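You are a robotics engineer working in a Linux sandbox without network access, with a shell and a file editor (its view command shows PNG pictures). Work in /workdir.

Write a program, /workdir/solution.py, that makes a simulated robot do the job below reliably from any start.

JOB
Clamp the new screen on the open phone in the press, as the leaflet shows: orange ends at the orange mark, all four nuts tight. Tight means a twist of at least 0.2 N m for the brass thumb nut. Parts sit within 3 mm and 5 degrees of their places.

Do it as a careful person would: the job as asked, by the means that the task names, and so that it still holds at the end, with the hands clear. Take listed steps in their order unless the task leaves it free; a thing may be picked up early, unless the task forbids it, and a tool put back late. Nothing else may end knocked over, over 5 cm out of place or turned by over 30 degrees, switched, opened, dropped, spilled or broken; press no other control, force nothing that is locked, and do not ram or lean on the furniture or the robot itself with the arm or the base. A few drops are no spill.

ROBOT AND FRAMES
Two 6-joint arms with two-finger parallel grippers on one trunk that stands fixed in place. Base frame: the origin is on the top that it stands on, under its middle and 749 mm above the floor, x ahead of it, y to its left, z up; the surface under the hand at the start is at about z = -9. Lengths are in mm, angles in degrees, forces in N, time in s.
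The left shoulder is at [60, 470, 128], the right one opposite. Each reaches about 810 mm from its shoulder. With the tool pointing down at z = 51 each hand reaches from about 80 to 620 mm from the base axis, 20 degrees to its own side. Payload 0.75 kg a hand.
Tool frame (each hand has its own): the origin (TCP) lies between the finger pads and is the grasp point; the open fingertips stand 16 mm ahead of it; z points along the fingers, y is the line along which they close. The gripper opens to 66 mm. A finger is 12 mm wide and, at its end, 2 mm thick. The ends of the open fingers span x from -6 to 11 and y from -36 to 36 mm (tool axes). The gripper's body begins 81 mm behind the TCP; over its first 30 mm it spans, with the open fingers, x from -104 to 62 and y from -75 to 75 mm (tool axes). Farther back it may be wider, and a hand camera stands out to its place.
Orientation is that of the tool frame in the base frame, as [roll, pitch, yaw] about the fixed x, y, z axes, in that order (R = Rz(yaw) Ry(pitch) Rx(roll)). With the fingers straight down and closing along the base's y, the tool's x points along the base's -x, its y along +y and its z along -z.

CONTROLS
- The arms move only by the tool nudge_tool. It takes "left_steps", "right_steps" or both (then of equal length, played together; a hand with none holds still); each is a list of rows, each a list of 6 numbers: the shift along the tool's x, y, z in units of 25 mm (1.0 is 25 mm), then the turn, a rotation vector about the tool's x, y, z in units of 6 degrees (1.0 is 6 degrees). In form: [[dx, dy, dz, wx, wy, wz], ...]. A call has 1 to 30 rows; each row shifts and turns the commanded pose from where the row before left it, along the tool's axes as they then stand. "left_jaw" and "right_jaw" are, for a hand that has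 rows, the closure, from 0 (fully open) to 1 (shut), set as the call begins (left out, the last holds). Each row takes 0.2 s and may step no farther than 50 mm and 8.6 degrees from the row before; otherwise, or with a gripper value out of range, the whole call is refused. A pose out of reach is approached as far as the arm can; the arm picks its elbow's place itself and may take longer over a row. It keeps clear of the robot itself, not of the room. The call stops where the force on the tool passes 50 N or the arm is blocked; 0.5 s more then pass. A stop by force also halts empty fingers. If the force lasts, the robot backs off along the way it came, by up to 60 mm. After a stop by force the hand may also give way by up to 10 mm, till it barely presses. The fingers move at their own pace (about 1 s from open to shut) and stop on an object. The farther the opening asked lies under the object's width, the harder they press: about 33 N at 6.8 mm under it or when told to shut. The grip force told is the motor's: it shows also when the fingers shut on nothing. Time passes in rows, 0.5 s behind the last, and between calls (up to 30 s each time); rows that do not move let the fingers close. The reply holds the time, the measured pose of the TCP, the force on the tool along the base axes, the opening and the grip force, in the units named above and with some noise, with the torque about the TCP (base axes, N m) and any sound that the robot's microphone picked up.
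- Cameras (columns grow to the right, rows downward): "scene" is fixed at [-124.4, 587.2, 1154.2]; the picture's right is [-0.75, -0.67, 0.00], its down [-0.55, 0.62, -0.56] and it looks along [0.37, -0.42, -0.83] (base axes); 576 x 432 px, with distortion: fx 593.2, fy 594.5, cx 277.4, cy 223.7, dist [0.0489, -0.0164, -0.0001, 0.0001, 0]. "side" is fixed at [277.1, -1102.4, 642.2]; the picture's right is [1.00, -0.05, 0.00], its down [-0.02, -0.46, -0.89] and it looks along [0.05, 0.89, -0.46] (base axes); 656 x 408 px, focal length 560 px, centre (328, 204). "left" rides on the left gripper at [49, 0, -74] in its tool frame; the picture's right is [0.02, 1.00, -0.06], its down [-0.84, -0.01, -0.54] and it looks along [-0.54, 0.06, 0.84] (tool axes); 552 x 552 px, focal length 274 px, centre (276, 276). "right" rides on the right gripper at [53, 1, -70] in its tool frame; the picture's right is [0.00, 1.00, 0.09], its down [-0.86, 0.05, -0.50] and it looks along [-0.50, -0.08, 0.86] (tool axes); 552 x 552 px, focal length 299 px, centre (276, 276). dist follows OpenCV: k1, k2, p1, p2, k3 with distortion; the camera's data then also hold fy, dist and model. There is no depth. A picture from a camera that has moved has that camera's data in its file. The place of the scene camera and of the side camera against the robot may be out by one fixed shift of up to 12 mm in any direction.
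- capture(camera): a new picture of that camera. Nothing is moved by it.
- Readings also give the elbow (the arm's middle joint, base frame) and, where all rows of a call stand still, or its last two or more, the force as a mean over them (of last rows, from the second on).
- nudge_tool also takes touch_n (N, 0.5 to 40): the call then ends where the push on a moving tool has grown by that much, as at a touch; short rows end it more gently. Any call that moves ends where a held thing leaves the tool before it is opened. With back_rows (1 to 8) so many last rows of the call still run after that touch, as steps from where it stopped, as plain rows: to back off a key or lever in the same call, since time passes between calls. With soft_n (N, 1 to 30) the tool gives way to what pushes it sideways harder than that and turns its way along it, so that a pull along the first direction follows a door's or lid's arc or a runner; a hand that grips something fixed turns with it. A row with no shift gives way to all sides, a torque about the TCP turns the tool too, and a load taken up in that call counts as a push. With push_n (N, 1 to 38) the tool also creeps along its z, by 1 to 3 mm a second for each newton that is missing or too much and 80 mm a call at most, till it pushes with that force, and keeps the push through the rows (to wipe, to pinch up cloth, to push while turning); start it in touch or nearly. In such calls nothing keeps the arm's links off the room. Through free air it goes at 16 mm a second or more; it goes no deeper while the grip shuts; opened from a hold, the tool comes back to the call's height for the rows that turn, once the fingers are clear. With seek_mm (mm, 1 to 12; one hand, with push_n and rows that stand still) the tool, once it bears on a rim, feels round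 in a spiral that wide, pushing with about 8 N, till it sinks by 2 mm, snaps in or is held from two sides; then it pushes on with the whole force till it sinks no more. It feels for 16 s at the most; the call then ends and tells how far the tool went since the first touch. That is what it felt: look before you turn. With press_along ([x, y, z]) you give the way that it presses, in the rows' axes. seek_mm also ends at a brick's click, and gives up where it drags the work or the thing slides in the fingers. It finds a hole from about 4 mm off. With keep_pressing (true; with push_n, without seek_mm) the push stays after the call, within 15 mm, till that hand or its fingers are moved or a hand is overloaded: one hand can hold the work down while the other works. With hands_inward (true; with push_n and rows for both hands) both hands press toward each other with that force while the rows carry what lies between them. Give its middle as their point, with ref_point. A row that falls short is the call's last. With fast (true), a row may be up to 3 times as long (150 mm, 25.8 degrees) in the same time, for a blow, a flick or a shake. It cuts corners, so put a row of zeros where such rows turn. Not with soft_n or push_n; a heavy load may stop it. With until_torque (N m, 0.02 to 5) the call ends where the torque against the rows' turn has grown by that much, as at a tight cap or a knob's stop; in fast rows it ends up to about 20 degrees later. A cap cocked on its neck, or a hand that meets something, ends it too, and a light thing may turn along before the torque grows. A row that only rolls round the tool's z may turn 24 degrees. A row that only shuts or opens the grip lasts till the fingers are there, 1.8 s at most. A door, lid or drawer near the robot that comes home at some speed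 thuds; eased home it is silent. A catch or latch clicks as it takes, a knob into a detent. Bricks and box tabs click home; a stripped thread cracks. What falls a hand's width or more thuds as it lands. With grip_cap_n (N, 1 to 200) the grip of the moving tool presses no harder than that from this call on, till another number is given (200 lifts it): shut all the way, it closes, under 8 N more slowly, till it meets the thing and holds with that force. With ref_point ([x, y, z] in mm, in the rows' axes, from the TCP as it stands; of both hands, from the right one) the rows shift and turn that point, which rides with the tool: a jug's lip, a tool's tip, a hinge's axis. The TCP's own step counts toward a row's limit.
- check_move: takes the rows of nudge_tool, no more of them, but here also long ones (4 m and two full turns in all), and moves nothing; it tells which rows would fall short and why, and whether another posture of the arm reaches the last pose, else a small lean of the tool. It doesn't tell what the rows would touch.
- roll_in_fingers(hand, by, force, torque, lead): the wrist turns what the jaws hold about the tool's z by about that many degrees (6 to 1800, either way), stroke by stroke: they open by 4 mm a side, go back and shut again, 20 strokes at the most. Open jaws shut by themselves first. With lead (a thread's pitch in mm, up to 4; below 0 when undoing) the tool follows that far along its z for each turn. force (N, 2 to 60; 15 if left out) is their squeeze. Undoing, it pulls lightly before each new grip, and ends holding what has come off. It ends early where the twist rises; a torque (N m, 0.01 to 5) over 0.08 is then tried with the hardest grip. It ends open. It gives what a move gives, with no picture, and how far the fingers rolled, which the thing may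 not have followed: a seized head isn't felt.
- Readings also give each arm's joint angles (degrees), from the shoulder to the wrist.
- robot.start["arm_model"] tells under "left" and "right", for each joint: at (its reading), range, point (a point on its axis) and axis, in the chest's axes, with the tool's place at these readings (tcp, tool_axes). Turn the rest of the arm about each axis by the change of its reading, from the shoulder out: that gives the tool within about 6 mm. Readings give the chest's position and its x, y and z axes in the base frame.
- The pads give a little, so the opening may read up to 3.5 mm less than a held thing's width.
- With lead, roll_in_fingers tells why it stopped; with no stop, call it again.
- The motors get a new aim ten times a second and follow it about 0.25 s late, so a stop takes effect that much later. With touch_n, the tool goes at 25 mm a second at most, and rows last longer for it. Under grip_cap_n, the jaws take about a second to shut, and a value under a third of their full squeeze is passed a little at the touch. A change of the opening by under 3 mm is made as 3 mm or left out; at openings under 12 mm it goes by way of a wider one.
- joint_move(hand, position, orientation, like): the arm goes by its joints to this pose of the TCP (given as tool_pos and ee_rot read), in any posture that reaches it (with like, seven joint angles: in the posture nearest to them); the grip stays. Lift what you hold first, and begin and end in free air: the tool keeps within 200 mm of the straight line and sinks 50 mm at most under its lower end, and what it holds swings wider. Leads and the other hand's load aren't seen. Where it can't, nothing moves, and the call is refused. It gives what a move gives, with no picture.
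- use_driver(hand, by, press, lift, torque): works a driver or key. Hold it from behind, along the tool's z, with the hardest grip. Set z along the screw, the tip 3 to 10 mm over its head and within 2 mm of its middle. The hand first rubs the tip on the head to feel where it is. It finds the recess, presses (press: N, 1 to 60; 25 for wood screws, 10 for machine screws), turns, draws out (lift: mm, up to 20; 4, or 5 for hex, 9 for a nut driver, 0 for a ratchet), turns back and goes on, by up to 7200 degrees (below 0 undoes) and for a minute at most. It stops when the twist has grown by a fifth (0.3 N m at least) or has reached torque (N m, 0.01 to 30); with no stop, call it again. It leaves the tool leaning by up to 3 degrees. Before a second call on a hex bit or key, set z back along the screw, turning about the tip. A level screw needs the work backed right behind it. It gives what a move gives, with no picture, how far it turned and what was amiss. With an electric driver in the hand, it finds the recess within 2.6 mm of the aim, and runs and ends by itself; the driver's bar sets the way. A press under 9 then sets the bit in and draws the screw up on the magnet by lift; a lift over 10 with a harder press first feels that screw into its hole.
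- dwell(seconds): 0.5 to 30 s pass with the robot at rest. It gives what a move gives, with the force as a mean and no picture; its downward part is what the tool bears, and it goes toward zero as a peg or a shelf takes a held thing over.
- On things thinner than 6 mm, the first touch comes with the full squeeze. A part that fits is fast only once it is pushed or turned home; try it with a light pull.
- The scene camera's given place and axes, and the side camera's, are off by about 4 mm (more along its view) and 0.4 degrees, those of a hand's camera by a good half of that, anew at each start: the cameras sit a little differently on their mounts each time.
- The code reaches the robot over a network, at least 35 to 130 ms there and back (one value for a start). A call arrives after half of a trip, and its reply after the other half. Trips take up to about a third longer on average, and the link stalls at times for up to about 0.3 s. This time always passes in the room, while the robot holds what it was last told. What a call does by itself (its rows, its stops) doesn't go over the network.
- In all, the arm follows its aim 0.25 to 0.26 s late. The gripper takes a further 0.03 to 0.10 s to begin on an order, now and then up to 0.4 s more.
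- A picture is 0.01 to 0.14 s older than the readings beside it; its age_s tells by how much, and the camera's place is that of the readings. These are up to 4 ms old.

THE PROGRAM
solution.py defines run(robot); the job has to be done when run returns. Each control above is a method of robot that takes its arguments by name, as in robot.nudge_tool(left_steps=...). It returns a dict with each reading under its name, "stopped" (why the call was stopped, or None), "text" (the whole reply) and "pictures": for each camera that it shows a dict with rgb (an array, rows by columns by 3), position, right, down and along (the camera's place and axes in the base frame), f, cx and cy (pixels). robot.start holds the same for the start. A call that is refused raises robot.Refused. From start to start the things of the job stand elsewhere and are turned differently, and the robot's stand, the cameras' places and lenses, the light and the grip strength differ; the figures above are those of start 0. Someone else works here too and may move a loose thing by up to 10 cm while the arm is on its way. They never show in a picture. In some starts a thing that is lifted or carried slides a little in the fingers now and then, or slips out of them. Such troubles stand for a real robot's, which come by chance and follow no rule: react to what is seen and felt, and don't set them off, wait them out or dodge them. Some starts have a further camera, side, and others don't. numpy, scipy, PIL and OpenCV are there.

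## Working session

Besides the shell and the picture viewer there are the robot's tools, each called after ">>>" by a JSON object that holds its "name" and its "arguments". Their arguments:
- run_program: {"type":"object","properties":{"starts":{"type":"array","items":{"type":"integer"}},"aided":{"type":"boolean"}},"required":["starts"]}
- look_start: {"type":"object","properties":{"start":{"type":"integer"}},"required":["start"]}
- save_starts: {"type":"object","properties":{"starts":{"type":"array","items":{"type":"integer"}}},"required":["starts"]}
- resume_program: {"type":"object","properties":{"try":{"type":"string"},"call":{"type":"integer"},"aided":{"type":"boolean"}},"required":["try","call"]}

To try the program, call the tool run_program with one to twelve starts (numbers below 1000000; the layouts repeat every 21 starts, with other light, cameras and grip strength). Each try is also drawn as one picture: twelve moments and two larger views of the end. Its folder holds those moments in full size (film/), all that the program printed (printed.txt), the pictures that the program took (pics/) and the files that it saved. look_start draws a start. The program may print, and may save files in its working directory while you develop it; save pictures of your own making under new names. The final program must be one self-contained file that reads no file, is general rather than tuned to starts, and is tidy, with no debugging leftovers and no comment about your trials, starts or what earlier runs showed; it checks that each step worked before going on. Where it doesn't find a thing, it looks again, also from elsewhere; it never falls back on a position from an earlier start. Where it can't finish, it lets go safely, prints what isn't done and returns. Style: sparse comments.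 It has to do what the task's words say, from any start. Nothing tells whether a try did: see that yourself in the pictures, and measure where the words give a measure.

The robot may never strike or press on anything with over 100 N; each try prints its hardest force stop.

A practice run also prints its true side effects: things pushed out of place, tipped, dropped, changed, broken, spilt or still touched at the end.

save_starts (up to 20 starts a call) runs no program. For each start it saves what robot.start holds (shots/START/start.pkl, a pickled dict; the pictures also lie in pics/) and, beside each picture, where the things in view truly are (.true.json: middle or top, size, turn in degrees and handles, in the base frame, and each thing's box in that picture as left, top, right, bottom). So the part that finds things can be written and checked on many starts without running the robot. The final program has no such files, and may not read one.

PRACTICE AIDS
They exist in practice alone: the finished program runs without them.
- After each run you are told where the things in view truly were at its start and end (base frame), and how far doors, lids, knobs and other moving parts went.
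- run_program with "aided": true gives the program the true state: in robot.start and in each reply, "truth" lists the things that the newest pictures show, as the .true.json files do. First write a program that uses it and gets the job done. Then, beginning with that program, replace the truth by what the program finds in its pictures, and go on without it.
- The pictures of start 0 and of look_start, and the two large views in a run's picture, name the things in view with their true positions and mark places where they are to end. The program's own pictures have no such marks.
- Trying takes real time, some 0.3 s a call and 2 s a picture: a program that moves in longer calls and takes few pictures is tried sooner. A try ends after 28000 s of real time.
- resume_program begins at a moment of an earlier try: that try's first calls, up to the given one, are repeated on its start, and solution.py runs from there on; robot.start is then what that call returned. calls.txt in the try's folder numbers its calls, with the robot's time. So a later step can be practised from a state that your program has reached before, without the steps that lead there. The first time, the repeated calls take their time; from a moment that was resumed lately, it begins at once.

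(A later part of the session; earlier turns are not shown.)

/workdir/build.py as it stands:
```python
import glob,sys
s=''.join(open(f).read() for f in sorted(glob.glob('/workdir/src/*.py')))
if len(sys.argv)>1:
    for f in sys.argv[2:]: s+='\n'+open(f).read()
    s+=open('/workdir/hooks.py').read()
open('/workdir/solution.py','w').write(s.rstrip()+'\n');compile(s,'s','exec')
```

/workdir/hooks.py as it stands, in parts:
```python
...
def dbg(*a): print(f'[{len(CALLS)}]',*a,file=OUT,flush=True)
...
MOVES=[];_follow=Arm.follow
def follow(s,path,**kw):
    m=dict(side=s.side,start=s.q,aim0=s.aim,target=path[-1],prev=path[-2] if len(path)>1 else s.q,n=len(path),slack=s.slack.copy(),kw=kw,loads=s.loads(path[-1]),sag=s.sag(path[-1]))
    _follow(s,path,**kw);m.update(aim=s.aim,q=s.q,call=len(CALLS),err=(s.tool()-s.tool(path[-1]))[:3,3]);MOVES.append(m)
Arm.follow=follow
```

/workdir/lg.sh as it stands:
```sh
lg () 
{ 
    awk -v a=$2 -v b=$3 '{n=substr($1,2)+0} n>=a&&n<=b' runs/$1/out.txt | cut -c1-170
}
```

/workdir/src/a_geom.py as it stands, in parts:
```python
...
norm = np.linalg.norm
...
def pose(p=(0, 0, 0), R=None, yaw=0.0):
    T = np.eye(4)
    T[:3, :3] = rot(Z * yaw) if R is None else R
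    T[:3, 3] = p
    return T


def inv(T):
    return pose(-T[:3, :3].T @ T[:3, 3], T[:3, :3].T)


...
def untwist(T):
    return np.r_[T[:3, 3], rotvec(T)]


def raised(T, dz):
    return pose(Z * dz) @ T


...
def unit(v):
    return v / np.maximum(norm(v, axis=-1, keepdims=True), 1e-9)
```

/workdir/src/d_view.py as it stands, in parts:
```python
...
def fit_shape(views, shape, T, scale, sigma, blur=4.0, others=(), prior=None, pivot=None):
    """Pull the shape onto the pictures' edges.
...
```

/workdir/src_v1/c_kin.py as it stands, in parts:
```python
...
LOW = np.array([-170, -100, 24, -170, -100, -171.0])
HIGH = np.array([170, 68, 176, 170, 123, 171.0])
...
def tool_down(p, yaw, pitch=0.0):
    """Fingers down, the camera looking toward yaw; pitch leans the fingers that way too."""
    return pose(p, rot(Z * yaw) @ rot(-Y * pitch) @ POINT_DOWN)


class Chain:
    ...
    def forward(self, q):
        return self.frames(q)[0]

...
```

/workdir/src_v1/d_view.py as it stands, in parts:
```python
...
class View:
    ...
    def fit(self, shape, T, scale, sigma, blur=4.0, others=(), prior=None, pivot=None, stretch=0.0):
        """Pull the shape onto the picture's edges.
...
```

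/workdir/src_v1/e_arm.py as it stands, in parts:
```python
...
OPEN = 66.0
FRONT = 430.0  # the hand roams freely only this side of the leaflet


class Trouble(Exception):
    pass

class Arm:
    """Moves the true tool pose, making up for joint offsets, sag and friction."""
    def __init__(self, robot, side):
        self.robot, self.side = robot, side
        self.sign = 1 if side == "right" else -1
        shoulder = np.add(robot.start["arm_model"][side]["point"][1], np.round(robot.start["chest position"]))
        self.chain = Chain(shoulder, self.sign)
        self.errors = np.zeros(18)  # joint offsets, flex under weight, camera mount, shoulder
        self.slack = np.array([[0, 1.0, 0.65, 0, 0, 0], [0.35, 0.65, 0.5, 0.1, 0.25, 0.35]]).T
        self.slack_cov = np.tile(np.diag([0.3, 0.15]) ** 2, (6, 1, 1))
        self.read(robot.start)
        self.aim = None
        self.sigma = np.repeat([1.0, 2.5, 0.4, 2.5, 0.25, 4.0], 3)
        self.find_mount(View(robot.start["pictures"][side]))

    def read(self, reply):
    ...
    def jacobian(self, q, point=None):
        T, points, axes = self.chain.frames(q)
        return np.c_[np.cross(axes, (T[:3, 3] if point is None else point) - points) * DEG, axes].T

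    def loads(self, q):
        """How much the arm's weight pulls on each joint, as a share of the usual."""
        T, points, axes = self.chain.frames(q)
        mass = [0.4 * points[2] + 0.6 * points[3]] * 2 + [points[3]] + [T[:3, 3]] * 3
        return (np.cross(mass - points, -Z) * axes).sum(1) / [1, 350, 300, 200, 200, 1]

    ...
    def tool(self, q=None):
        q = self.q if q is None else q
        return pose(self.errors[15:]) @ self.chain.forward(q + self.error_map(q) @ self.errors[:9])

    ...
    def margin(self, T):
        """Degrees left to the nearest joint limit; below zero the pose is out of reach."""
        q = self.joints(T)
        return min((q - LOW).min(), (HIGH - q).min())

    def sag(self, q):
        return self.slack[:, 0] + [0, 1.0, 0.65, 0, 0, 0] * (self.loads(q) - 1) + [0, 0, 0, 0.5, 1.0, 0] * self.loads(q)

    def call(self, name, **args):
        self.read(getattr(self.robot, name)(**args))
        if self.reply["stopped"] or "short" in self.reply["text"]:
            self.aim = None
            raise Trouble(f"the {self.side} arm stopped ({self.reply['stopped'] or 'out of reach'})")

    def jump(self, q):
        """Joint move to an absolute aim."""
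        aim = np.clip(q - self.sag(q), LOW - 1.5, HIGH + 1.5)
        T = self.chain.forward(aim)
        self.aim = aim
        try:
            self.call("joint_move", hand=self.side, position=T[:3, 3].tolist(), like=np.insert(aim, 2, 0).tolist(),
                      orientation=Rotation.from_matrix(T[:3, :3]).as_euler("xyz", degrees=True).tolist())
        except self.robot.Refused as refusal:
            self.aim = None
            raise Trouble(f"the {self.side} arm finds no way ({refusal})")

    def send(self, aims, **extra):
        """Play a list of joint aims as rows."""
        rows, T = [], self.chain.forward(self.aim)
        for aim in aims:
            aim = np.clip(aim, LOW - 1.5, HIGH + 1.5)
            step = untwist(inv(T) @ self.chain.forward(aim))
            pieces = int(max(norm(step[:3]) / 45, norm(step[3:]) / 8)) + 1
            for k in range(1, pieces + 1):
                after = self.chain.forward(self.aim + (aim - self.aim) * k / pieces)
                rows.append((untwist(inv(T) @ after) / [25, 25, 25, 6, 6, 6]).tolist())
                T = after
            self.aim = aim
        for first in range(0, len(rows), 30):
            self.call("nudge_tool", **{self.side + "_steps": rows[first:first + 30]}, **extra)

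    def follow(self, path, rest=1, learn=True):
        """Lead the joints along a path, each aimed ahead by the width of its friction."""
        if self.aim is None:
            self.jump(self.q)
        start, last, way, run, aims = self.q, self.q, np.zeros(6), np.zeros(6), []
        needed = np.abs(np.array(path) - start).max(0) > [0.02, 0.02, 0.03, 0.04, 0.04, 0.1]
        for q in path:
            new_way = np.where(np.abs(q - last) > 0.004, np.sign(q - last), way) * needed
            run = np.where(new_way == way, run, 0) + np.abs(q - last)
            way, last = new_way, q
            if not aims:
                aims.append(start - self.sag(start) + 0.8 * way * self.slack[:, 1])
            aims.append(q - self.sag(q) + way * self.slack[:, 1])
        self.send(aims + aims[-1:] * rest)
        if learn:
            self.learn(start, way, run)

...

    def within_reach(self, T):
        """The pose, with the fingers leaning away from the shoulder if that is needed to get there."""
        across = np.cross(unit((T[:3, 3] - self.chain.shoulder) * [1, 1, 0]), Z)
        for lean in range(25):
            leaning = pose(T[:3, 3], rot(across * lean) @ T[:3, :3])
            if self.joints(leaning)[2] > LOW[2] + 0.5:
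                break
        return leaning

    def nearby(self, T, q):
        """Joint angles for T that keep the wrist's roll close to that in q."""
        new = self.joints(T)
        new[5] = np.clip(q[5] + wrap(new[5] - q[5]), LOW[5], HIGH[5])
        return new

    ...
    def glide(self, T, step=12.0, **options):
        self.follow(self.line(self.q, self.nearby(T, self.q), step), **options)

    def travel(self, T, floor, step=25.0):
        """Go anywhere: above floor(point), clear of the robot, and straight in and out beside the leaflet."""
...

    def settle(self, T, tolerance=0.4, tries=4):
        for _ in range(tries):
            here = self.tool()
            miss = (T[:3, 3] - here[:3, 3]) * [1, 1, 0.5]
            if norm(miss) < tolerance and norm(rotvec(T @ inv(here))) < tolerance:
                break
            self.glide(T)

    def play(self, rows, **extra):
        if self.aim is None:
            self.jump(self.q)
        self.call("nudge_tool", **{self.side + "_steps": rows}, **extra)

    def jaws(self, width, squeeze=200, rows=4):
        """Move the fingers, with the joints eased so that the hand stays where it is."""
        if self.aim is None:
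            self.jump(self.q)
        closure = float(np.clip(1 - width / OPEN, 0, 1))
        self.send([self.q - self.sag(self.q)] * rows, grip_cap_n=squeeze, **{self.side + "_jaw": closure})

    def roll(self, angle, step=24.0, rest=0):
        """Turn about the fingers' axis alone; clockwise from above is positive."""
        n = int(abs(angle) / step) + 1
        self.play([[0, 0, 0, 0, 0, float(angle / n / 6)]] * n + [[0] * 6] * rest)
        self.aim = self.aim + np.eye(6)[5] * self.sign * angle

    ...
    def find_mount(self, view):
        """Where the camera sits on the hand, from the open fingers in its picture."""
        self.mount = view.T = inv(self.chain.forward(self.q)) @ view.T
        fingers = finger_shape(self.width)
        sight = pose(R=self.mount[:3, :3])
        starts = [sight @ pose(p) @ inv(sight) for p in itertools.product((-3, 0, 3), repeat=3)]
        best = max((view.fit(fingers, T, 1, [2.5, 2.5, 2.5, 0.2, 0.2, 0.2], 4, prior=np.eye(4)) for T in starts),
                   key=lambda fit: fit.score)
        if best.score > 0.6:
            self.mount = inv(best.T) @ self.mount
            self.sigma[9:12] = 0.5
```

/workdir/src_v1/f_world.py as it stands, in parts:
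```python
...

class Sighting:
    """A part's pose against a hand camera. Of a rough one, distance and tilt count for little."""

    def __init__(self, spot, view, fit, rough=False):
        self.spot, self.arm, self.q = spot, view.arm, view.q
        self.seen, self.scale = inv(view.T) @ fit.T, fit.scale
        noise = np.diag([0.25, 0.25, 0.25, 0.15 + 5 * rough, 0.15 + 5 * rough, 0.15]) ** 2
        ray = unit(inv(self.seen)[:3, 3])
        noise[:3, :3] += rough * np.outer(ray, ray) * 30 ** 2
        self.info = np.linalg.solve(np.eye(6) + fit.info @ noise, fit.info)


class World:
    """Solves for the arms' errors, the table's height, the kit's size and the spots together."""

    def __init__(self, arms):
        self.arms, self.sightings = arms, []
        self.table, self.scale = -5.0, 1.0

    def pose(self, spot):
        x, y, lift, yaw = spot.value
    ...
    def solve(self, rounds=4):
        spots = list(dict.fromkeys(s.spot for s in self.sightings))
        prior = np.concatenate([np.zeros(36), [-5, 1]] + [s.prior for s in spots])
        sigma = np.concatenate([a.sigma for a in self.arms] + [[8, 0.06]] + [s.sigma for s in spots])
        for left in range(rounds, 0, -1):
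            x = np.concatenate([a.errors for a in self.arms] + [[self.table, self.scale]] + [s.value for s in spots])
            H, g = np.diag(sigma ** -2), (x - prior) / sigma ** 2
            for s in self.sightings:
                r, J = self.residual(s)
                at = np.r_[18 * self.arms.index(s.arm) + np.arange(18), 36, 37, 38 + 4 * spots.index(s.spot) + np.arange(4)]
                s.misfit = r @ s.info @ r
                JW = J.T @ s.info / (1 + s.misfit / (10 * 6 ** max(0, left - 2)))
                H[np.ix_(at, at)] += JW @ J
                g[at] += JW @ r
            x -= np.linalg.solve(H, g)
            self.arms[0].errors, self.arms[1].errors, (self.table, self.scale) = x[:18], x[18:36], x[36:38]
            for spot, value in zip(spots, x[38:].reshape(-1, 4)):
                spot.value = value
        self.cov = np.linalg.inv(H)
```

View /workdir/start0/pics/000_scene.png

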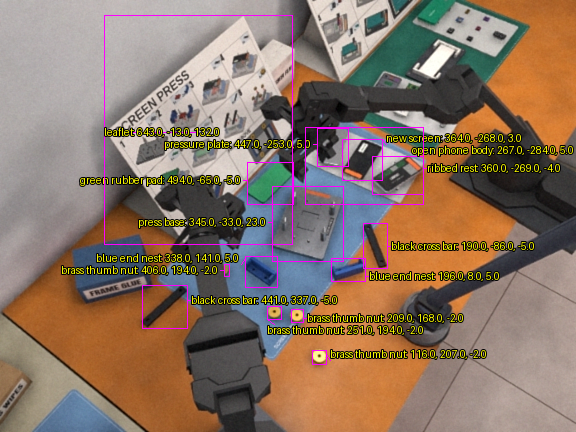

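```bash
cd /workdir && cat t2.py; echo ------; cat t3.py; echo -----; cat mv.py; echo ----; cat d4.py; . ./lg.sh; lg 017_start12 0 2000 | head -150
```

```text
from dev import *
R={}
for D in sorted(glob.glob('runs/017_*')):
    if 'start3' in D: continue
    r,calls=load(D);A={s:Arm(r,s) for s in('left','right')}
    for m in pickle.load(open(D+'/moves.pkl','rb')):
        a=A[m['side']];m['d']=m['target']-m['start'];m['way']=np.sign(np.round(m['aim']-m['target']+m['sag'],4));m['big']=np.abs(m['d']).max()
        m['lag']=m['q']-m['aim'];m['J']=a.jacobian(m['q']);o=calls[m['call']-1][2];m['z']=o[m['side']+'_tool_pos'][2];m['grip']=o[m['side']+'_grasp_force'];m['moved']=m['q']-m['start'];m['laststep']=m['target']-m['prev']
        m['p']=np.array(o[m['side']+'_tool_pos']);m['F']=np.r_[o[m['side']+'_wrist_force'],o[m['side']+'_torque']]
        if m['kw'].get('learn',True) and m['z']>22: R.setdefault((D,m['side']),[]).append(m)
pickle.dump(R,open('t2.pkl','wb'))
for k,ms in R.items():
    if len(ms)<80: continue
    out=[]
    for j in range(6):
        s=[m for m in ms if m['way'][j] and abs(m['moved'][j])>.07 and LOW[j]+1<m['aim'][j]<HIGH[j]-1]
        A=np.array([[1,-m['way'][j],m['loads'][j],-m['way'][j]*abs(m['loads'][j])] for m in s]);b=np.array([m['lag'][j] for m in s])
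        c=np.linalg.solve(A.T@A+1e-3*np.eye(4),A.T@b);e=b-A@c
        out.append(f"{c} {1.48*np.median(abs(e)):.2f} ac{np.corrcoef(e[1:],e[:-1])[0,1]:.1f}")
    print(k[0][5:],k[1],len(ms));print('  ',' | '.join(out[:3]));print('  ',' | '.join(out[3:]))
------
from dev import *
R=pickle.load(open('t2.pkl','rb'))
def run(drift=.05,dd=.0,rn=.15,pn=.5,jn=.04,show=False,rd=.03,vel=.0,rigid=1):
    E=[];F=[];Z_=[]
    for k,ms in R.items():
        if 'start5' in k[0] or 'start4' in k[0]: ms=ms[:150]
        x=np.r_[np.zeros(6),[0,1.13,.61,.65,.56,0],[.27,.14,.25,.07,.07,.26],[0,.56,.22,0,.1,0],np.zeros(6)]
        P=np.diag(np.r_[[.3]*3,[.1]*3,[0,.1,.1,.2,.15,0],[.05,.06,.05,.03,.03,.05],[0,.07,.05,0,.05,0],[vel]*6])**2
        last=None
        for m in ms:
            if m['aim0'] is None: x[:6]=0;P[:6,:]=0;P[:,:6]=0;P[:6,:6]=np.diag([.3]*3+[.1]*3)**2
            if last is not None and rigid:
                A=np.eye(30);A[:3,3:6]=np.cross(np.eye(3),m['p']-last['p']).T*DEG;x=A@x;P=A@P@A.T
            n=1 if last is None else min(m['call']-last['call'],80);last=m
            q=np.sqrt(drift**2*n+(dd*m['big'])**2);P[:6,:6]+=np.diag(np.repeat([q,rd*n**.5],3))**2
            Ji=np.linalg.inv(m['J']);H=np.c_[Ji,np.diag(m['loads']),-np.diag(m['way']),-np.diag(m['way']*abs(m['loads'])),np.diag(np.tanh(m['laststep']))]
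            S=(m['way']!=0)&(abs(m['moved'])>.07)&(m['aim']>LOW+.5)&(m['aim']<HIGH-.5)
            e=m['lag']-H@x
            if S[[0,1,2,4]].all(): E.append(np.r_[m['J']@(e*S),m['big']]);Z_.append((k,m,e*S))
            if S.any():
                N=(Ji@np.diag(np.repeat([pn,rn],3)**2)@Ji.T+np.eye(6)*jn**2)[np.ix_(S,S)];H=H[S];e=e[S]
                C=H@P@H.T+N;C=C*max(1,e@np.linalg.solve(C,e)/15);K=P@H.T@np.linalg.inv(C);x=x+K@e;P=P-K@H@P
        if len(ms)>80:F.append(x)
    E=np.array(E);print(dict(drift=drift,dd=dd,jn=jn,rd=rd,vel=vel),len(E),*[1.48*np.median(abs(E[(E[:,6]>=a)&(E[:,6]<b)]),0)[:3] for a,b in((0,2),(2,20),(20,999))],np.percentile(norm(E[:,:2],axis=1),[50,90,98]),np.percentile(abs(E[:,2]),[50,90,98]))
    if show:
        print(np.mean(F,0),np.std(F,0),1.48*np.median(abs(E),0))
        for i in np.argsort(-norm(E[:,:3],axis=1))[:60:3]: k,m,e=Z_[i];print(k[0][9:],k[1],m['call'],E[i],m['laststep'],m['q'][2].round())
run()
run(vel=.1,show=True)
for d in(.02,.1,.2):run(drift=d)
for d in(.004,):run(dd=d)
for d in(.01,.06,.1):run(rd=d)
-----
from dev import *
M=[dict(m,D=D) for D in sorted(glob.glob(sys.argv[1])) for m in pickle.load(open(D+'/moves.pkl','rb')) if m['kw'].get('learn',True) and 'start3' not in D]
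for m in M: m['d']=m['target']-m['start'];m['e']=m['q']-m['target'];m['way']=np.sign(np.round(m['aim']-m['target']+m['sag'],4));m['big']=np.abs(m['d']).max()
for name,lo,hi in(('tiny',0,.6),('small',.6,3),('mid',3,15),('big',15,999)):
    for rn,a,b in(('near',110,180),('mid',70,110),('far',0,70)):
        ms=[m for m in M if lo<=m['big']<hi and a<=m['q'][2]<b];E=np.array([m['err'] for m in ms])
        print(name,rn,len(ms),'xy',np.percentile(norm(E[:,:2],axis=1),[50,90,98]),'z',np.percentile(np.abs(E[:,2]),[50,90,98]),'over',np.array([np.mean([m['e'][j]*m['way'][j] for m in ms if m['way'][j]]) for j in range(6)]),'sd',np.std([m['e'] for m in ms],0))
----
from dev import *
from multiprocessing import Pool
TN={'press base':PRESS,'blue end nest':NEST,'red bed block':BED,'open phone body':PHONE,'new screen':SCREEN,'green rubber pad':PAD,'pressure plate':PLATE,'black cross bar':BAR,'brass thumb nut':NUT}
def one(f):
    cv2.setNumThreads(1)
    s=pickle.load(open(f,'rb'))[0];k=int(s['D'].split('start')[1])%21;sc=s['scale'];views=[mkview(a) for a in s['views']];rows=[]
    for kind in SEATS:
        z=s['table']+kind.lift*sc;guesses=[]
        for fit in sorted((fit for view in views for fit in scan(view, kind, z, sc)), key=lambda fit: -fit.rating * fit.count):
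            T = pose([*fit.T[:2, 3], z], yaw=yaw_of(fit.T))
            if all(norm((T - other)[:2, 3]) > 7 or abs(wrap(yaw_of(inv(T) @ other), kind.period)) > 20 for other in guesses): guesses.append(T)
        for T in guesses:
            c=[t for t in LAY[k] if TN.get(t['name']) is kind];j=np.argmin([norm(T[:2,3]-t['centre'][:2]) for t in c]);t=c[j]
            on=min(LAY[k],key=lambda t:footprint_gap(TN[t['name']],tpose(t),sc,T[:3,3]))
            rows.append(dict(D=s['D'],kind=kind.name,j=j,T=T,ok=norm(T[:2,3]-t['centre'][:2])<16 and (kind is NUT or abs(wrap(yaw_of(T)-t['yaw'],kind.period))<12),r=support(views,kind,T,sc),on=on['name'] if footprint_gap(TN[on['name']],tpose(on),sc,T[:3,3])<min(kind.size[:2])/2-6 else ''))
    b=[t for t in LAY[k] if t['name']=='press base'][0]
    for v in views:
        for fit in scan(v,PRESS,-5,1,5): rows.append(dict(D=s['D'],kind='base',j=0,T=fit.T,ok=norm(fit.T[:2,3]-b['centre'][:2])<30 and abs(wrap(yaw_of(fit.T)-b['yaw']))<12,r=float(fit.rating),on=''))
    return rows
if __name__=='__main__':
    if len(sys.argv)>1: pickle.dump(sum(Pool(2).map(one,sorted(glob.glob(sys.argv[1]+'/stock.pkl')),1),[]),open('d4.pkl','wb'))
    R=pickle.load(open('d4.pkl','rb'))
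    for kind in dict.fromkeys(r['kind'] for r in R):
        best={}
        for r in R:
            if r['kind']==kind and r['ok']: best[r['D'],r['j']]=max(best.get((r['D'],r['j']),0),r['r'])
        print(kind,len(best),np.sort(list(best.values()))[:8],np.median(list(best.values())).round(2),min(best,key=best.get))
        for r in sorted([r for r in R if r['kind']==kind and not r['ok'] and kind not in r['on'] and -345<r['T'][1,3]<510],key=lambda r:-r['r'])[:5]: print('     bad',r['D'][5:],round(r['r'],2),r['T'][:2,3].round(),r['on'])
[34] calib left 0.74
[36] calib left 0.63
[38] calib left 0.65
[40] calib left 0.72
[42] calib left 0.76
[42] misfit [2.74 0.86 1.62 3.73 3.25] -4.076771066909593 1.0617533873968459
[46] calib right 0.69
[48] calib right 0.59
[50] calib right 0.7
[52] calib right 0.7
[54] calib right 0.72
[54] misfit [0.92 2.62 1.93 1.36 0.07] -4.473143705613535 1.06073062154247
[54] stock bed 0.81@219,165,-1 0.39@215,169,88 0.38@215,161,89 0.38@226,169,89
[54] stock nest 0.67@312,-35,-70 0.65@306,-32,-70 0.58@384,359,-171 0.38@313,-46,111 0.34@308,-38,111 0.34@303,-31,110
[54] stock phone 0.71@427,-211,104 0.71@431,-218,104
[54] stock screen 0.75@350,-231,-77 0.31@435,-220,103
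[54] stock pad 0.79@410,11,81 0.79@415,4,80 0.15@443,-37,170 0.14@454,33,171
[54] stock plate 0.72@270,-255,92 0.59@434,-366,113 0.49@155,37,17 0.47@196,-92,18 0.42@198,14,107 0.41@202,5,107 0.41@189,-82,17 0.39@266,-402,23
[54] stock bar 0.73@92,325,156 0.69@105,136,92 0.39@153,429,-1 0.37@509,452,3 0.36@510,442,3 0.34@532,416,3 0.33@662,316,3 0.30@535,488,4
[54] stock nut 0.79@238,363,0 0.77@288,219,0 0.76@285,274,-0 0.75@290,267,-0 0.75@340,137,-0 0.73@344,131,0 0.62@297,211,-0
[54] === MOVE bed [218.97 164.79  -4.47] 0 left (0, 0) 9.2 110.7
[58] locate bed 0.86 0.86 112 [ 0.4  -1.08 -0.26 -0.01 -0.16 -0.21]
[60] locate bed 0.87 0.87 113 [ 0.71 -0.39 -1.32 -0.01  0.11 -0.02]
[64] locate bed 0.91 0.91 113 [ 0.15 -0.18 -0.55  0.02  0.03 -0.01]
[65] at grasp [ 0.02 -0.12 -0.03  0.15 -0.02  0.17] [0.1, -0.7, 2.1]
[66] width 36.3 38.2
[68] load 0.76 0.76 78 [-0.97  0.64  0.75  0.44 -0.24  0.26] 36.3
[70] base 0.7 177 [-0.41  0.17  0.38 -0.55 -0.04 -0.04]
[70] load 0.84 0.84 80 [ 0.15  0.02  0.22  0.12 -1.08  0.31] 36.3
[72] base 0.68 191 [ 0.03  0.15  0.8  -0.36  0.16 -0.07]
[72] load 0.83 0.83 80 [ 0.01 -0.18 -0.48 -0.14  0.05  0.15] 36.3
[78] lined up [-2.66 -0.76  1.47 -0.18  0.44 -0.05]
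[79] down 0.0 [ 0.17  0.24 -0.6   0.03 -0.09  0.1 ] [-1.0, 6.3, 0.3]
[80] base 0.67 184 [-0.11  0.13  0.01 -0.34  0.15 -0.05]
[80] load 0.85 0.85 72 [ 0.03  0.1  -0.06 -0.23 -0.04 -0.47] 36.3
[80] release [ 0.18  0.35 -0.54  0.3  -0.18  0.58]
[84] base 0.66 294 [-0.07  0.14 -0.44 -0.29 -0.12  0.03]
[84] CONFIRM bed 0.69 [-0.35  0.43  0.4   0.03 -0.12  0.89] TRUE [-1.   0.3  2.3] yaw 0 tilt 0 base [178.0, -32.0] -72.0
[84] === MOVE nest [312.33 -34.85  -4.47] 0 right (90, 0) 0.0 182.6
[88] locate nest 0.76 0.76 126 [-0.86 -1.26 -0.08  0.01 -0.05 -0.  ]
[90] locate nest 0.72 0.72 125 [-0.42 -0.05 -0.17 -0.   -0.08  0.11]
[95] locate nest 0.63 0.63 132 [-0.25  0.26 -0.69  0.28 -0.08  0.15]
[96] at grasp [-0.14  0.75  0.81 -0.07  0.1   0.15] [-0.4, 0.8, 1.5]
[97] width 9.2 9.9
[99] load 0.7 0.7 93 [ 0.38  0.8   0.42  0.19 -0.46  0.07] 9.2
[101] base 0.67 211 [-0.11  0.1  -0.28  0.16  0.08 -0.02]
[101] load 0.68 0.68 93 [-0.03  0.02  0.16 -0.05 -0.02 -0.06] 9.2
[103] base 0.62 97 [-0.01  0.04 -0.14 -0.07  0.23 -0.07]
[103] load 0.7 0.7 94 [ 0.03 -0.01 -0.01 -0.12 -0.08  0.12] 9.2
[104] lined up [-0.03  0.13  9.34 -0.07 -0.09  0.03]
[105] down 0.0 [-0.46  0.4   0.57 -0.11 -0.31  0.02] [-1.3, -0.7, 5.7]
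[106] base 0.62 79 [ 0.08  0.09 -0.38 -0.01  0.07 -0.27]
[106] load 0.71 0.71 94 [-0.02  0.03  0.08  0.   -0.07 -0.04] 9.2
[106] release [-0.51  0.5   0.75 -0.03 -0.32  0.13]
[110] base 0.67 211 [ 0.34  0.2  -0.08  0.22 -0.17  0.09]
[110] CONFIRM nest 0.7 [-0.28  0.54  0.53  0.19 -0.01  0.09] TRUE [-1.6 -0.2  2.3] yaw 0 tilt 0 base [178.0, -32.0] -72.0
[110] === MOVE nest [384.35 358.63  -4.47] 1 left (270, 0) 0.0 221.5
[114] locate nest 0.83 0.83 126 [-3.9   2.83 -0.51  0.09 -0.09  0.11]
[116] locate nest 0.83 0.83 125 [-0.42  0.1  -1.2   0.16 -0.14 -0.05]
[121] locate nest 0.87 0.87 99 [ 0.42  0.04 -0.97  0.04 -0.1  -0.1 ]
[125] at grasp [ 0.23  0.18 -0.26  0.    0.02  0.09] [-1.8, -0.2, 0.9]
[126] width 9.2 9.9
[128] load 0.81 0.81 66 [ 0.6  -0.08  0.88 -0.04 -0.03  0.23] 9.2
[130] base 0.64 214 [ 0.35 -1.01  0.28  0.03 -0.12 -0.06]
[130] load 0.79 0.79 66 [-0.04 -0.1   0.13  0.15 -0.1   0.1 ] 9.2
[132] base 0.67 142 [-0.18 -0.54  0.14 -0.33 -0.03  0.11]
[132] load 0.82 0.82 64 [-0.   -0.02 -0.04  0.23 -0.17  0.01] 9.2
[133] lined up [-0.14  0.03  9.7  -0.08 -0.19  0.14]
[134] down 0.0 [-0.66  0.    0.55 -0.06 -0.19  0.05] [-0.7, -0.3, 2.2]
[135] base 0.76 122 [-0.11 -0.21  0.22 -0.25  0.12 -0.04]
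[135] load 0.84 0.84 64 [ 0.01  0.04 -0.07  0.11 -0.13 -0.  ] 9.2
[135] release [-0.72 -0.08  0.48 -0.21 -0.08  0.05]
[139] base 0.62 210 [ 0.04  0.61  0.25  0.2  -0.08  0.02]
[139] CONFIRM nest 0.84 [-0.43 -0.16  0.66 -0.11  0.07 -0.07] TRUE [-0.6 -0.5  2.3] yaw 0 tilt 0 base [178.0, -32.0] -72.0
[139] === MOVE phone [ 427.21 -210.61    7.19] 0 right (0, 0) 0.0 266.4
[143] locate phone 0.86 0.86 244 [-8.44 -1.61 -0.34 -0.17 -0.03 -0.49]
[145] locate phone 0.88 0.88 242 [ 0.24 -0.25  0.69 -0.34  0.3   0.12]
[148] locate phone 0.85 0.85 241 [-0.03  0.1  -0.26 -0.23  0.47 -0.01]
[149] at grasp [ 0.32  0.01  0.6  -0.05 -0.25  0.32] [-0.3, 0.4, 2.5]
[150] width 61.1 61.2
[152] load 0.83 0.83 226 [ 0.2   0.77 -0.15 -0.02  0.55  0.03] 61.1
[155] base 0.62 74 [ 0.14  1.17  0.26 -0.17 -0.23  0.08]
[155] load 0.81 0.81 226 [-0.    0.02  0.07 -0.    0.08  0.03] 61.1
[157] base 0.65 121 [-0.12 -0.24  0.22 -0.14 -0.2  -0.03]
[157] load 0.82 0.82 226 [-0.05  0.    0.05 -0.04  0.02 -0.  ] 61.1
[161] lined up [ 0.02 -0.06 24.61 -0.12 -0.07 -0.07]
[162] down 15.165289254720339 [-0.57  0.77 15.13 -0.05 -0.09 -0.02] [-1.4, 0.5, 0.4]
[163] base 0.67 119 [-0.04  0.12  0.11 -0.02 -0.07 -0.05]
[163] load 0.81 0.81 226 [-0.02 -0.01  0.05 -0.11  0.11  0.01] 61.1
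[164] down 0.0 [-1.31  0.84  0.87  0.16  0.21  0.03] [-0.4, 1.2, 2.9]
[165] base 0.75 98 [-0.33 -0.05 -0.05 -0.02  0.   -0.01]
[165] load 0.77 0.77 226 [-0.02  0.01 -0.    0.08 -0.04 -0.01] 61.1
[165] release [-1.2   0.86  0.91  0.08  0.17  0.04]
[169] base 0.64 169 [ 0.4   0.32 -0.07 -0.25 -0.23  0.  ]
[169] CONFIRM phone 0.82 [-0.94  1.35  0.63  0.05 -0.06 -0.05] TRUE [-1.9  0.6  2.8] yaw 0 tilt 0 base [178.0, -32.0] -72.0
[169] === MOVE screen [ 350.4  -230.54    7.19] 0 right (180, 0) 12.1 313.0
[173] locate screen 0.8 0.8 218 [-0.26 -0.2  -1.13 -0.15 -0.2   0.05]
[175] locate screen 0.84 0.84 184 [-0.31  0.03  0.2  -0.33 -0.07  0.07]
[179] locate screen 0.85 0.85 173 [ 0.18  0.02 -0.03 -0.22 -0.23 -0.04]
[183] at grasp [ 0.55  0.12 -0.15 -0.13 -0.1   0.  ] [0.8, 1.7, -0.3]
[184] width 60.7 61.2
[186] load 0.79 0.79 157 [-0.16 -0.09 -0.04 -0.31  0.24  0.08] 60.7
[188] base 0.57 100 [ 0.15 -0.05  0.01 -0.33 -0.02 -0.28]
[188] load 0.76 0.76 157 [ 0.03 -0.04 -0.04 -0.09 -0.08 -0.  ] 60.7
[190] base 0.64 125 [ 0.06 -0.03 -0.02  0.01 -0.03  0.27]
[190] load 0.69 0.69 157 [ 0.03  0.01 -0.3   0.33 -0.25  0.01] 60.7
[194] lined up [ 0.18 -0.08 18.38  0.08 -0.16 -0.08]
[195] down 7.783232666998618 [-0.13  0.84  7.    0.01  0.08  0.07] [-0.9, 0.4, 1.1]
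[196] base 0.68 112 [ 0.14 -0.    0.02  0.11 -0.15  0.15]
[196] load 0.68 0.68 157 [0.03 0.01 0.02 0.04 0.05 0.02] 60.7
[197] down 1.5 [-0.55 -0.07  2.74  0.24  0.12  0.23] [0.6, 0.5, 5.2]
[198] base 0.68 112 [-0.05  0.06  0.1   0.09 -0.13  0.1 ]
[198] load 0.69 0.69 157 [ 0.02  0.01  0.06  0.05 -0.02  0.01] 60.7
[198] release [-0.51 -0.09  2.66  0.28  0.15  0.18]
[202] base 0.67 166 [-0.07 -0.12 -0.06 -0.04  0.04  0.  ]
[202] CONFIRM screen 0.69 [-0.86  0.09  0.33 -0.03  0.24  0.07] TRUE [-1.3 -0.6  2.4] yaw 0 tilt 0 base [178.0, -31.0] -72.0
[202] === MOVE pad [409.53  10.62  -4.47] 0 left (0, 0) 6.7 357.8
[206] locate pad 0.87 0.87 134 [-1.07 -3.77 -0.93 -0.02  0.06 -0.22]
[208] locate pad 0.87 0.87 134 [-0.24  0.17 -1.4  -0.06  0.06 -0.02]
[213] locate pad 0.88 0.88 134 [-0.21 -0.07 -0.6   0.03  0.01 -0.03]
[215] at grasp [-0.14  0.49  0.45 -0.14 -0.07 -0.03] [-4.2, 5.6, 1.0]
[216] width 60.3 60.2
[218] load 0.93 0.93 118 [-0.36  0.53 -0.65 -0.17  0.04  0.11] 60.3
[220] base 0.64 99 [ 0.01  1.09  1.5   0.62 -0.37  0.07]
[220] load 0.85 0.85 116 [ 0.01  0.06 -0.66 -0.12 -0.06  0.01] 60.1
[222] base 0.7 125 [-0.32 -0.53  0.   -0.14  0.01 -0.05]
[222] load 0.84 0.84 116 [ 0.02 -0.01 -0.08  0.08  0.04 -0.  ] 60.1
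[227] lined up [-0.01 -0.33 15.23 -0.02 -0.1   0.02]
[228] down 5.142295785997177 [-1.07  0.16  3.02 -0.03  0.04  0.08] [-0.8, 1.4, 1.8]
[229] base 0.75 118 [ 0.16 -0.54  0.12 -0.22  0.01 -0.06]
[229] load 0.87 0.87 116 [-0.06 -0.01 -0.14  0.01 -0.08  0.01] 60.1
[230] down 0.0 [ 0.7   0.05  1.3  -0.09 -0.43  0.12] [0.1, 2.6, 1.7]
[231] base 0.74 117 [-0.02 -0.13 -0.03 -0.25  0.07 -0.01]
[231] load 0.83 0.83 116 [ 0.03 -0.03 -0.36  0.04 -0.56  0.02] 60.1
[231] release [ 0.69  0.08  1.67 -0.11 -1.    0.1 ]
[235] base 0.7 181 [ 0.21 -0.18 -0.27 -0.29 -0.34  0.03]
[235] CONFIRM pad 0.89 [ 0.52  0.15  0.71  0.   -0.06  0.12] TRUE [ 1.  -0.3  2.7] yaw 180 tilt 0 base [178.0, -31.0] -72.0
[235] === MOVE plate [ 269.89 -255.17    7.19] 0 right (0, 0) 5.2 406.5
[239] locate plate 0.73 0.73 134 [ 0.57  0.23 -3.26 -0.23 -0.84  0.03]
[241] locate plate 0.66 0.66 115 [ 0.69  0.05  0.2   0.01 -0.97  0.08]
[245] locate plate 0.62 0.62 112 [ 1.   -0.33  0.44 -0.01 -0.11 -0.2 ]
[246] at grasp [-0.39 -0.61 -0.42  0.35  0.13 -0.02] [1.9, 0.5, 1.9]
[247] width 60.7 60.6
[249] load 0.72 0.72 96 [-0.93 -0.67 -0.34 -0.31  0.83 -0.13] 60.7
[252] base 0.64 91 [ 0.38 -0.49  0.21 -0.3  -0.13 -0.03]
[252] load 0.69 0.69 93 [ 1.81  0.08  0.02  0.34 -0.98 -0.28] 60.7
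[254] base 0.65 125 [-0.14  0.11 -0.1  -0.14 -0.07  0.  ]
[254] load 0.72 0.72 94 [ 0.76  0.2  -0.41  0.15 -0.06 -0.19] 60.7
[260] lined up [-1.24  0.84  7.96  0.13  0.22 -0.12]
[261] down 0.0 [-0.28  0.6   0.67  0.14  0.17 -0.1 ] [0.3, 0.7, 0.1]
```

```bash
cd /workdir && python3 - <<'E'
s=open('src/e_arm.py').read()
s=s.replace('''        self.slack = np.array([[0, 1.0, 0.65, 0, 0, 0], [0.35, 0.65, 0.5, 0.1, 0.25, 0.35]]).T
        self.slack_cov = np.tile(np.diag([0.3, 0.15]) ** 2, (6, 1, 1))
''','''        self.slack, self.slack_cov = SLACK.ravel(), np.diag(SLACK_SPREAD.ravel()) ** 2
''')
s=s.replace('''FRONT = 430.0  # the hand roams freely only this side of the leaflet
''','''FRONT = 430.0  # the hand roams freely only this side of the leaflet
# degrees by which each joint trails its aim: sag under weight, friction, friction under weight
SLACK = np.array([[0, 1.13, 0.61, 0.65, 0.55, 0], [0.27, 0.14, 0.25, 0.07, 0.07, 0.26], [0, 0.56, 0.22, 0, 0.1, 0]])
SLACK_SPREAD = np.array([[0, 0.1, 0.08, 0.2, 0.15, 0], [0.05] * 6, [0, 0.06, 0.06, 0, 0.06, 0]])
''')
a=s.index('    def sag(self, q):');b=s.index('    def call(')
s=s[:a]+'''    def lag_map(self, q, way):
        load = self.loads(q)
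        return np.hstack([np.diag(load), -np.diag(way), -np.diag(way * np.abs(load))])

    def aim_for(self, q, way=np.zeros(6)):
        return np.clip(q - self.lag_map(q, way) @ self.slack, LOW - 1.5, HIGH + 1.5)

'''+s[b:]
a=s.index('    def jump(self, q):');b=s.index('        T = self.chain.forward(aim)\n        self.aim = aim')
s=s[:a]+'''    def jump(self, aim):
        """Joint move to an aim; unlike rows, it gathers no error."""
'''+s[b:]
a=s.index('    def send(self');b=s.index('    def within_reach')
s=s[:a]+'''    def anchor(self):
        if self.aim is None:
            self.jump(self.aim_for(self.q))

    def send(self, aims, **extra):
        """Play a list of joint aims as rows."""
        self.anchor()
        rows, T = [], self.chain.forward(self.aim)
        for aim in aims:
            step = untwist(inv(T) @ self.chain.forward(aim))
            pieces = int(max(norm(step[:3]) / 45, norm(step[3:]) / 8)) + 1
            for k in range(1, pieces + 1):
                after = self.chain.forward(self.aim + (aim - self.aim) * k / pieces)
                rows.append((untwist(inv(T) @ after) / [25, 25, 25, 6, 6, 6]).tolist())
                T = after
            self.aim = aim
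        for first in range(0, len(rows), 30):
            self.call("nudge_tool", **{self.side + "_steps": rows[first:first + 30]}, **extra)

    def follow(self, path, exact=True, rest=1, trim=0.0):
        """Lead the joints along a path, each aimed ahead by the width of its friction.

        Only a move that ends in free air may be exact.
        """
        start, last, way, aims = self.q, self.q, np.zeros(6), []
        needed = np.abs(np.array(path) - start).max(0) > [0.02, 0.02, 0.03, 0.04, 0.04, 0.1]
        for q in path:
            way, last = np.where(np.abs(q - last) > 0.004, np.sign(q - last), way) * needed, q
            aims = (aims or [self.aim_for(start, 0.8 * way)]) + [self.aim_for(q, way) + trim * needed]
        if not exact:
            return self.send(aims + aims[-1:] * rest)
        if len(path) > 1:
            self.send(aims[:-1])
        self.jump(aims[-1])
        self.learn(way, (way != 0) & (np.abs(self.q - start) > 0.07) & (self.aim > LOW + 0.5) & (self.aim < HIGH - 0.5))

    def learn(self, way, moved):
        H, spread = self.lag_map(self.q, way)[moved], np.linalg.pinv(self.jacobian(self.q))[moved] * np.repeat([0.5, 0.15], 3)
        miss = (self.q - self.aim)[moved] - H @ self.slack
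        S = H @ self.slack_cov @ H.T + spread @ spread.T + np.eye(len(H)) * 0.04 ** 2
        gain = self.slack_cov @ H.T @ np.linalg.inv(S * max(1, miss @ np.linalg.inv(S) @ miss / 12))
        self.slack = self.slack + gain @ miss
        self.slack_cov = self.slack_cov - gain @ H @ self.slack_cov + np.diag(0.03 * SLACK_SPREAD.ravel()) ** 2

'''+s[b:]
a=s.index('    def play(self');b=s.index('    def jaws(')
s=s[:a]+s[b:]
s=s.replace('''        if self.aim is None:
            self.jump(self.q)
        closure''','''        closure''').replace("[self.q - self.sag(self.q)] * rows","[self.aim_for(self.q)] * rows")
s=s.replace('''        self.play([[0, 0, 0, 0, 0, float(angle / n / 6)]] * n + [[0] * 6] * rest)
''','''        self.anchor()
        self.call("nudge_tool", **{self.side + "_steps": [[0, 0, 0, 0, 0, float(angle / n / 6)]] * n})
''').replace("def roll(self, angle, step=24.0, rest=0)","def roll(self, angle, step=24.0)")
s=s.replace("view.fit(fingers, T,","fit_shape([view], fingers, T,")
open('src/e_arm.py','w').write(s)
s=open('src/f_world.py').read()
a=s.index('class Sighting');b=s.index('class World')
s=s[:a]+'''class Sighting:
    """A part's pose against a hand camera, as fitted at a given size."""

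    def __init__(self, spot, view, fit, scale):
        self.spot, self.arm, self.q = spot, view.arm, view.q
        self.seen, self.scale, self.misfit = inv(view.T) @ fit.T, scale, 0.0
        own = np.kron(np.eye(2), fit.T[:3, :3])
        info, noise = own.T @ fit.info @ own, np.diag(np.repeat([0.25, 0.15], 3)) ** 2
        self.info = np.linalg.solve(np.eye(6) + info @ noise, info)


'''+s[b:]
s=s.replace("        self.cov = np.linalg.inv(H)\n","")
open('src/f_world.py','w').write(s)
E
grep -n "def fit" -A42 src_v1/d_view.py | head -70
```

```text
82:    def fit(self, shape, T, scale, sigma, blur=4.0, others=(), prior=None, pivot=None, stretch=0.0):
83-        """Pull the shape onto the picture's edges.
84-
85-        sigma is how far the pose may be from `prior`, along and about the axes of `pivot`.
86-        """
87-        prior = T if prior is None else prior
88-        pivot = prior if pivot is None else pivot
89-        into = inv(pivot) @ prior
90-        cam = inv(self.T) @ pivot
91-        d = np.r_[untwist(inv(pivot) @ T @ inv(into)), 0.0]
92-        stiff = np.diag(1 / np.r_[sigma, max(stretch, 1e-5)] ** 2)
93-        while True:
94-            pts, uv, normal, weight = self.edges(shape, pivot @ twist(d) @ into, scale * (1 + d[6]), others)
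95-            if len(pts) < 8:
96-                return Fit(T, scale=scale)
97-            pts = pts / (1 + d[6])
98-            offset, worth = self.peaks(uv, normal, np.ceil(2.5 * blur))
99-            for _ in range(4):
100-                D = twist(d)
101-                arm = apply(into, pts * (1 + d[6])) @ D[:3, :3].T
102-                q = apply(cam, arm + D[:3, 3])
103-                gap = offset - ((self.pixels(q) - uv) * normal).sum(1)[:, None]
104-                like = worth * np.exp(-0.5 * (gap / blur) ** 2)
105-                total = like.sum(1) + 1e-9
106-                residual = (like * gap).sum(1) / total
107-                g = normal * self.f / q[:, 2:]
108-                g = np.c_[g, -(g * q[:, :2]).sum(1) / q[:, 2]] @ cam[:3, :3]
109-                J = np.c_[g, np.cross(arm, g) * DEG, (g * (pts @ (D @ into)[:3, :3].T)).sum(1)]
110-                w = weight * total / (total + 0.25) / (2.0 * blur) ** 2
111-                info = J.T @ (J * w[:, None])
112-                d += np.linalg.solve(info + stiff, J.T @ (w * residual) - stiff @ d)
113-            if blur <= 0.9:
114-                break
115-            blur = max(0.9, blur * 0.6)
116-        self.match = (self.kept, self.pixels(q) + normal * residual[:, None], normal, w)
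117-        score = (weight * like.max(1)).sum() / weight.sum()
118-        return Fit(pivot @ twist(d) @ into, score, weight.sum(), info[:6, :6], scale * (1 + d[6]))
119-
120-    def search(self, shape, T, scale, shift, turns=(0,), step=1.5, others=(), count=3):
121-        """Slide and turn the shape in its own plane; the poses whose edges match best."""
122-        grid = np.arange(-shift, shift + 0.01, step)
123-        grid = level(np.stack(np.meshgrid(grid, grid), -1).reshape(-1, 2), 0)
124-        found = []
```

```bash
cd /workdir && python3 - <<'E'
s=open('src/e_arm.py').read()
a=s.index('    def settle(self');b=s.index('    def jaws(')
s=s[:a]+'''    def settle(self, T, tolerance=0.35, tries=8):
        """Correct the pose in small steps; the waist, or the rest, stays put once it is right."""
        target, trim, way = self.nearby(T, self.q), np.zeros(6), np.zeros(6)
        out = unit((T[:3, 3] - self.chain.shoulder) * [1, 1, 0])
        for _ in range(tries):
            miss, q = self.jacobian(self.q) @ (target - self.q), target.copy()
            across, along = abs(miss[:3] @ np.cross(Z, out)), np.hypot(miss[:3] @ out, 0.3 * miss[2])
            if max(across, along, 0.6 * norm(miss[3:])) < tolerance:
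                break
            if norm(miss[3:5]) < 1.5 * tolerance:
                good = np.array([across, along, along, across, along, np.inf]) < tolerance
                q[good] = self.q[good]
            trim = np.where(np.sign(q - self.q) == way, trim + TRIM * (q - self.q), 0).clip(-0.4, 0.4)
            way = np.sign(q - self.q)
            self.follow([q], trim=trim)

'''+s[b:]
open('src/e_arm.py','w').write(s)
h=open('hooks.py').read()
a=h.index('def follow(s')
h=h[:a]+'''def follow(s,path,**kw):
    m=dict(side=s.side,start=s.q,aim0=s.aim,target=path[-1],prev=path[-2] if len(path)>1 else s.q,n=len(path),slack=s.slack.copy(),kw=kw,loads=s.loads(path[-1]))
    _follow(s,path,**kw);m.update(aim=s.aim,q=s.q,call=len(CALLS),err=(s.tool()-s.tool(path[-1]))[:3,3]);MOVES.append(m)
Arm.follow=follow
'''
open('hooks.py','w').write(h)
E
cat > x5.py <<'E'
def run(robot):
    global TRIM
    arms=[Arm(robot,'right'),Arm(robot,'left')];fl=lambda p:150
    arms[1].travel(tool_down([300,470,230],0),fl,40);a=arms[0];rs=np.random.default_rng(1)
    for k in range(75):
        TRIM=[0,.5,1][k%3]
        T=tool_down([rs.uniform(200,400),rs.uniform(-280,0),125],rs.uniform(-30,120))
        if min(a.margin(T),a.margin(raised(T,25)))<2: continue
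        a.travel(raised(T,25),fl);e0=(a.tool()-raised(T,25))[:3,3]
        a.glide(raised(T,1),8);e1=(a.tool()-raised(T,1))[:3,3];T=pose([*rs.normal(0,.5,2),0])@T;n=len(MOVES)
        a.settle(T)
        out=unit((T[:3,3]-a.chain.shoulder)*[1,1,0]);B=np.array([out,np.cross(Z,out),Z])
        dbg(TRIM,len(MOVES)-n,round(a.q[2]),B@e0,B@e1,'|',*[(B@(a.tool(m['q'])-T)[:3,3]).round(1) for m in MOVES[n:]])
    dbg(a.slack.reshape(3,6))
E
python3 build.py dev x5.py
```

```text
(no output)
```

>>> {"name": "run_program", "arguments": {"starts": [1,14], "aided": true}}

```text
start 1: the program ran to its end; ended at 667 s after 560 calls; force stops 0; side effects: none; picture: runs/018_start1/film.png
truly, at the start (base frame, mm): press base middle [293.0, 77.0, 25.0], turned 93.0 degrees; blue end nest middle [183.0, -7.0, 8.0], turned -144.0 degrees; blue end nest middle [28.0, 316.0, 8.0], turned -161.0 degrees; red bed block middle [122.0, 88.0, -2.0], turned -69.0 degrees; open phone body middle [259.0, -181.0, 9.0], turned -90.0 degrees; new screen middle [342.0, -173.0, 7.0], turned 106.0 degrees; green rubber pad middle [417.0, 55.0, -2.0], turned -73.0 degrees; pressure plate middle [441.0, -162.0, 9.0], turned 115.0 degrees; black cross bar middle [252.0, 252.0, -2.0], turned -70.0 degrees; black cross bar middle [266.0, 438.0, -2.0], turned 32.0 degrees; brass thumb nut middle [205.0, 290.0, 1.0], turned 82.0 degrees; brass thumb nut middle [89.0, 340.0, 1.0], turned 159.0 degrees; brass thumb nut middle [358.0, 288.0, 1.0], turned 173.0 degrees; brass thumb nut middle [175.0, 377.0, 1.0], turned -23.0 degrees; green main board middle [401.0, -454.0, 7.0], turned -67.0 degrees; brown link board middle [326.0, -439.0, 5.0], turned -67.0 degrees
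truly, at the end (base frame, mm): press base middle [293.0, 77.0, 25.0], turned 93.0 degrees; blue end nest middle [183.0, -7.0, 8.0], turned -144.0 degrees; blue end nest middle [28.0, 316.0, 8.0], turned -161.0 degrees; red bed block middle [122.0, 88.0, -2.0], turned -69.0 degrees; open phone body middle [259.0, -181.0, 9.0], turned -90.0 degrees; new screen middle [342.0, -173.0, 7.0], turned 106.0 degrees; green rubber pad middle [417.0, 55.0, -2.0], turned -73.0 degrees; pressure plate middle [441.0, -162.0, 9.0], turned 115.0 degrees; black cross bar middle [252.0, 252.0, -2.0], turned -70.0 degrees; black cross bar middle [266.0, 438.0, -2.0], turned 32.0 degrees; brass thumb nut middle [205.0, 290.0, 1.0], turned 82.0 degrees; brass thumb nut middle [89.0, 340.0, 1.0], turned 159.0 degrees; brass thumb nut middle [358.0, 288.0, 1.0], turned 173.0 degrees; brass thumb nut middle [175.0, 377.0, 1.0], turned -23.0 degrees; ribbed rest middle [346.0, -172.0, 0.0], turned -84.0 degrees; white phone battery middle [370.0, -382.0, 7.0], turned -67.0 degrees

start 14: the program ran to its end; ended at 658 s after 572 calls; force stops 0; side effects: none; picture: runs/018_start14/film.png
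truly, at the start (base frame, mm): press base middle [334.0, 92.0, 26.0], turned -94.0 degrees; blue end nest middle [441.0, 352.0, 7.0], turned -172.0 degrees; blue end nest middle [252.0, 208.0, 7.0], turned 138.0 degrees; red bed block middle [396.0, 254.0, -4.0], turned -143.0 degrees; open phone body middle [469.0, -176.0, 7.0], turned -82.0 degrees; new screen middle [370.0, -187.0, 4.0], turned -94.0 degrees; green rubber pad middle [463.0, 73.0, -4.0], turned -83.0 degrees; pressure plate middle [275.0, -181.0, 6.0], turned -85.0 degrees; black cross bar middle [128.0, 117.0, -4.0], turned -143.0 degrees; black cross bar middle [178.0, -4.0, -4.0], turned -94.0 degrees; brass thumb nut middle [101.0, 248.0, -1.0], turned -173.0 degrees; brass thumb nut middle [101.0, 348.0, -1.0], turned -163.0 degrees; brass thumb nut middle [357.0, 300.0, -1.0], turned 132.0 degrees; brass thumb nut middle [265.0, 379.0, -1.0], turned -107.0 degrees; ribbed rest middle [369.0, -190.0, -3.0], turned -98.0 degrees; leaflet middle [613.0, 59.0, 121.0], turned -87.0 degrees
truly, at the end (base frame, mm): press base middle [334.0, 92.0, 26.0], turned -94.0 degrees; blue end nest middle [441.0, 352.0, 7.0], turned -172.0 degrees; blue end nest middle [252.0, 208.0, 7.0], turned 138.0 degrees; red bed block middle [396.0, 254.0, -4.0], turned -143.0 degrees; open phone body middle [469.0, -176.0, 7.0], turned -82.0 degrees; new screen middle [370.0, -187.0, 4.0], turned -94.0 degrees; green rubber pad middle [463.0, 73.0, -4.0], turned -83.0 degrees; pressure plate middle [275.0, -181.0, 6.0], turned -85.0 degrees; black cross bar middle [128.0, 117.0, -4.0], turned -143.0 degrees; black cross bar middle [178.0, -4.0, -4.0], turned -94.0 degrees; brass thumb nut middle [101.0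, 248.0, -1.0], turned -173.0 degrees; brass thumb nut middle [101.0, 348.0, -1.0], turned -163.0 degrees; brass thumb nut middle [357.0, 300.0, -1.0], turned 132.0 degrees; brass thumb nut middle [265.0, 379.0, -1.0], turned -107.0 degrees; ribbed rest middle [369.0, -190.0, -3.0], turned -98.0 degrees; silver shield can middle [269.0, -384.0, 4.0], turned -93.0 degrees
```

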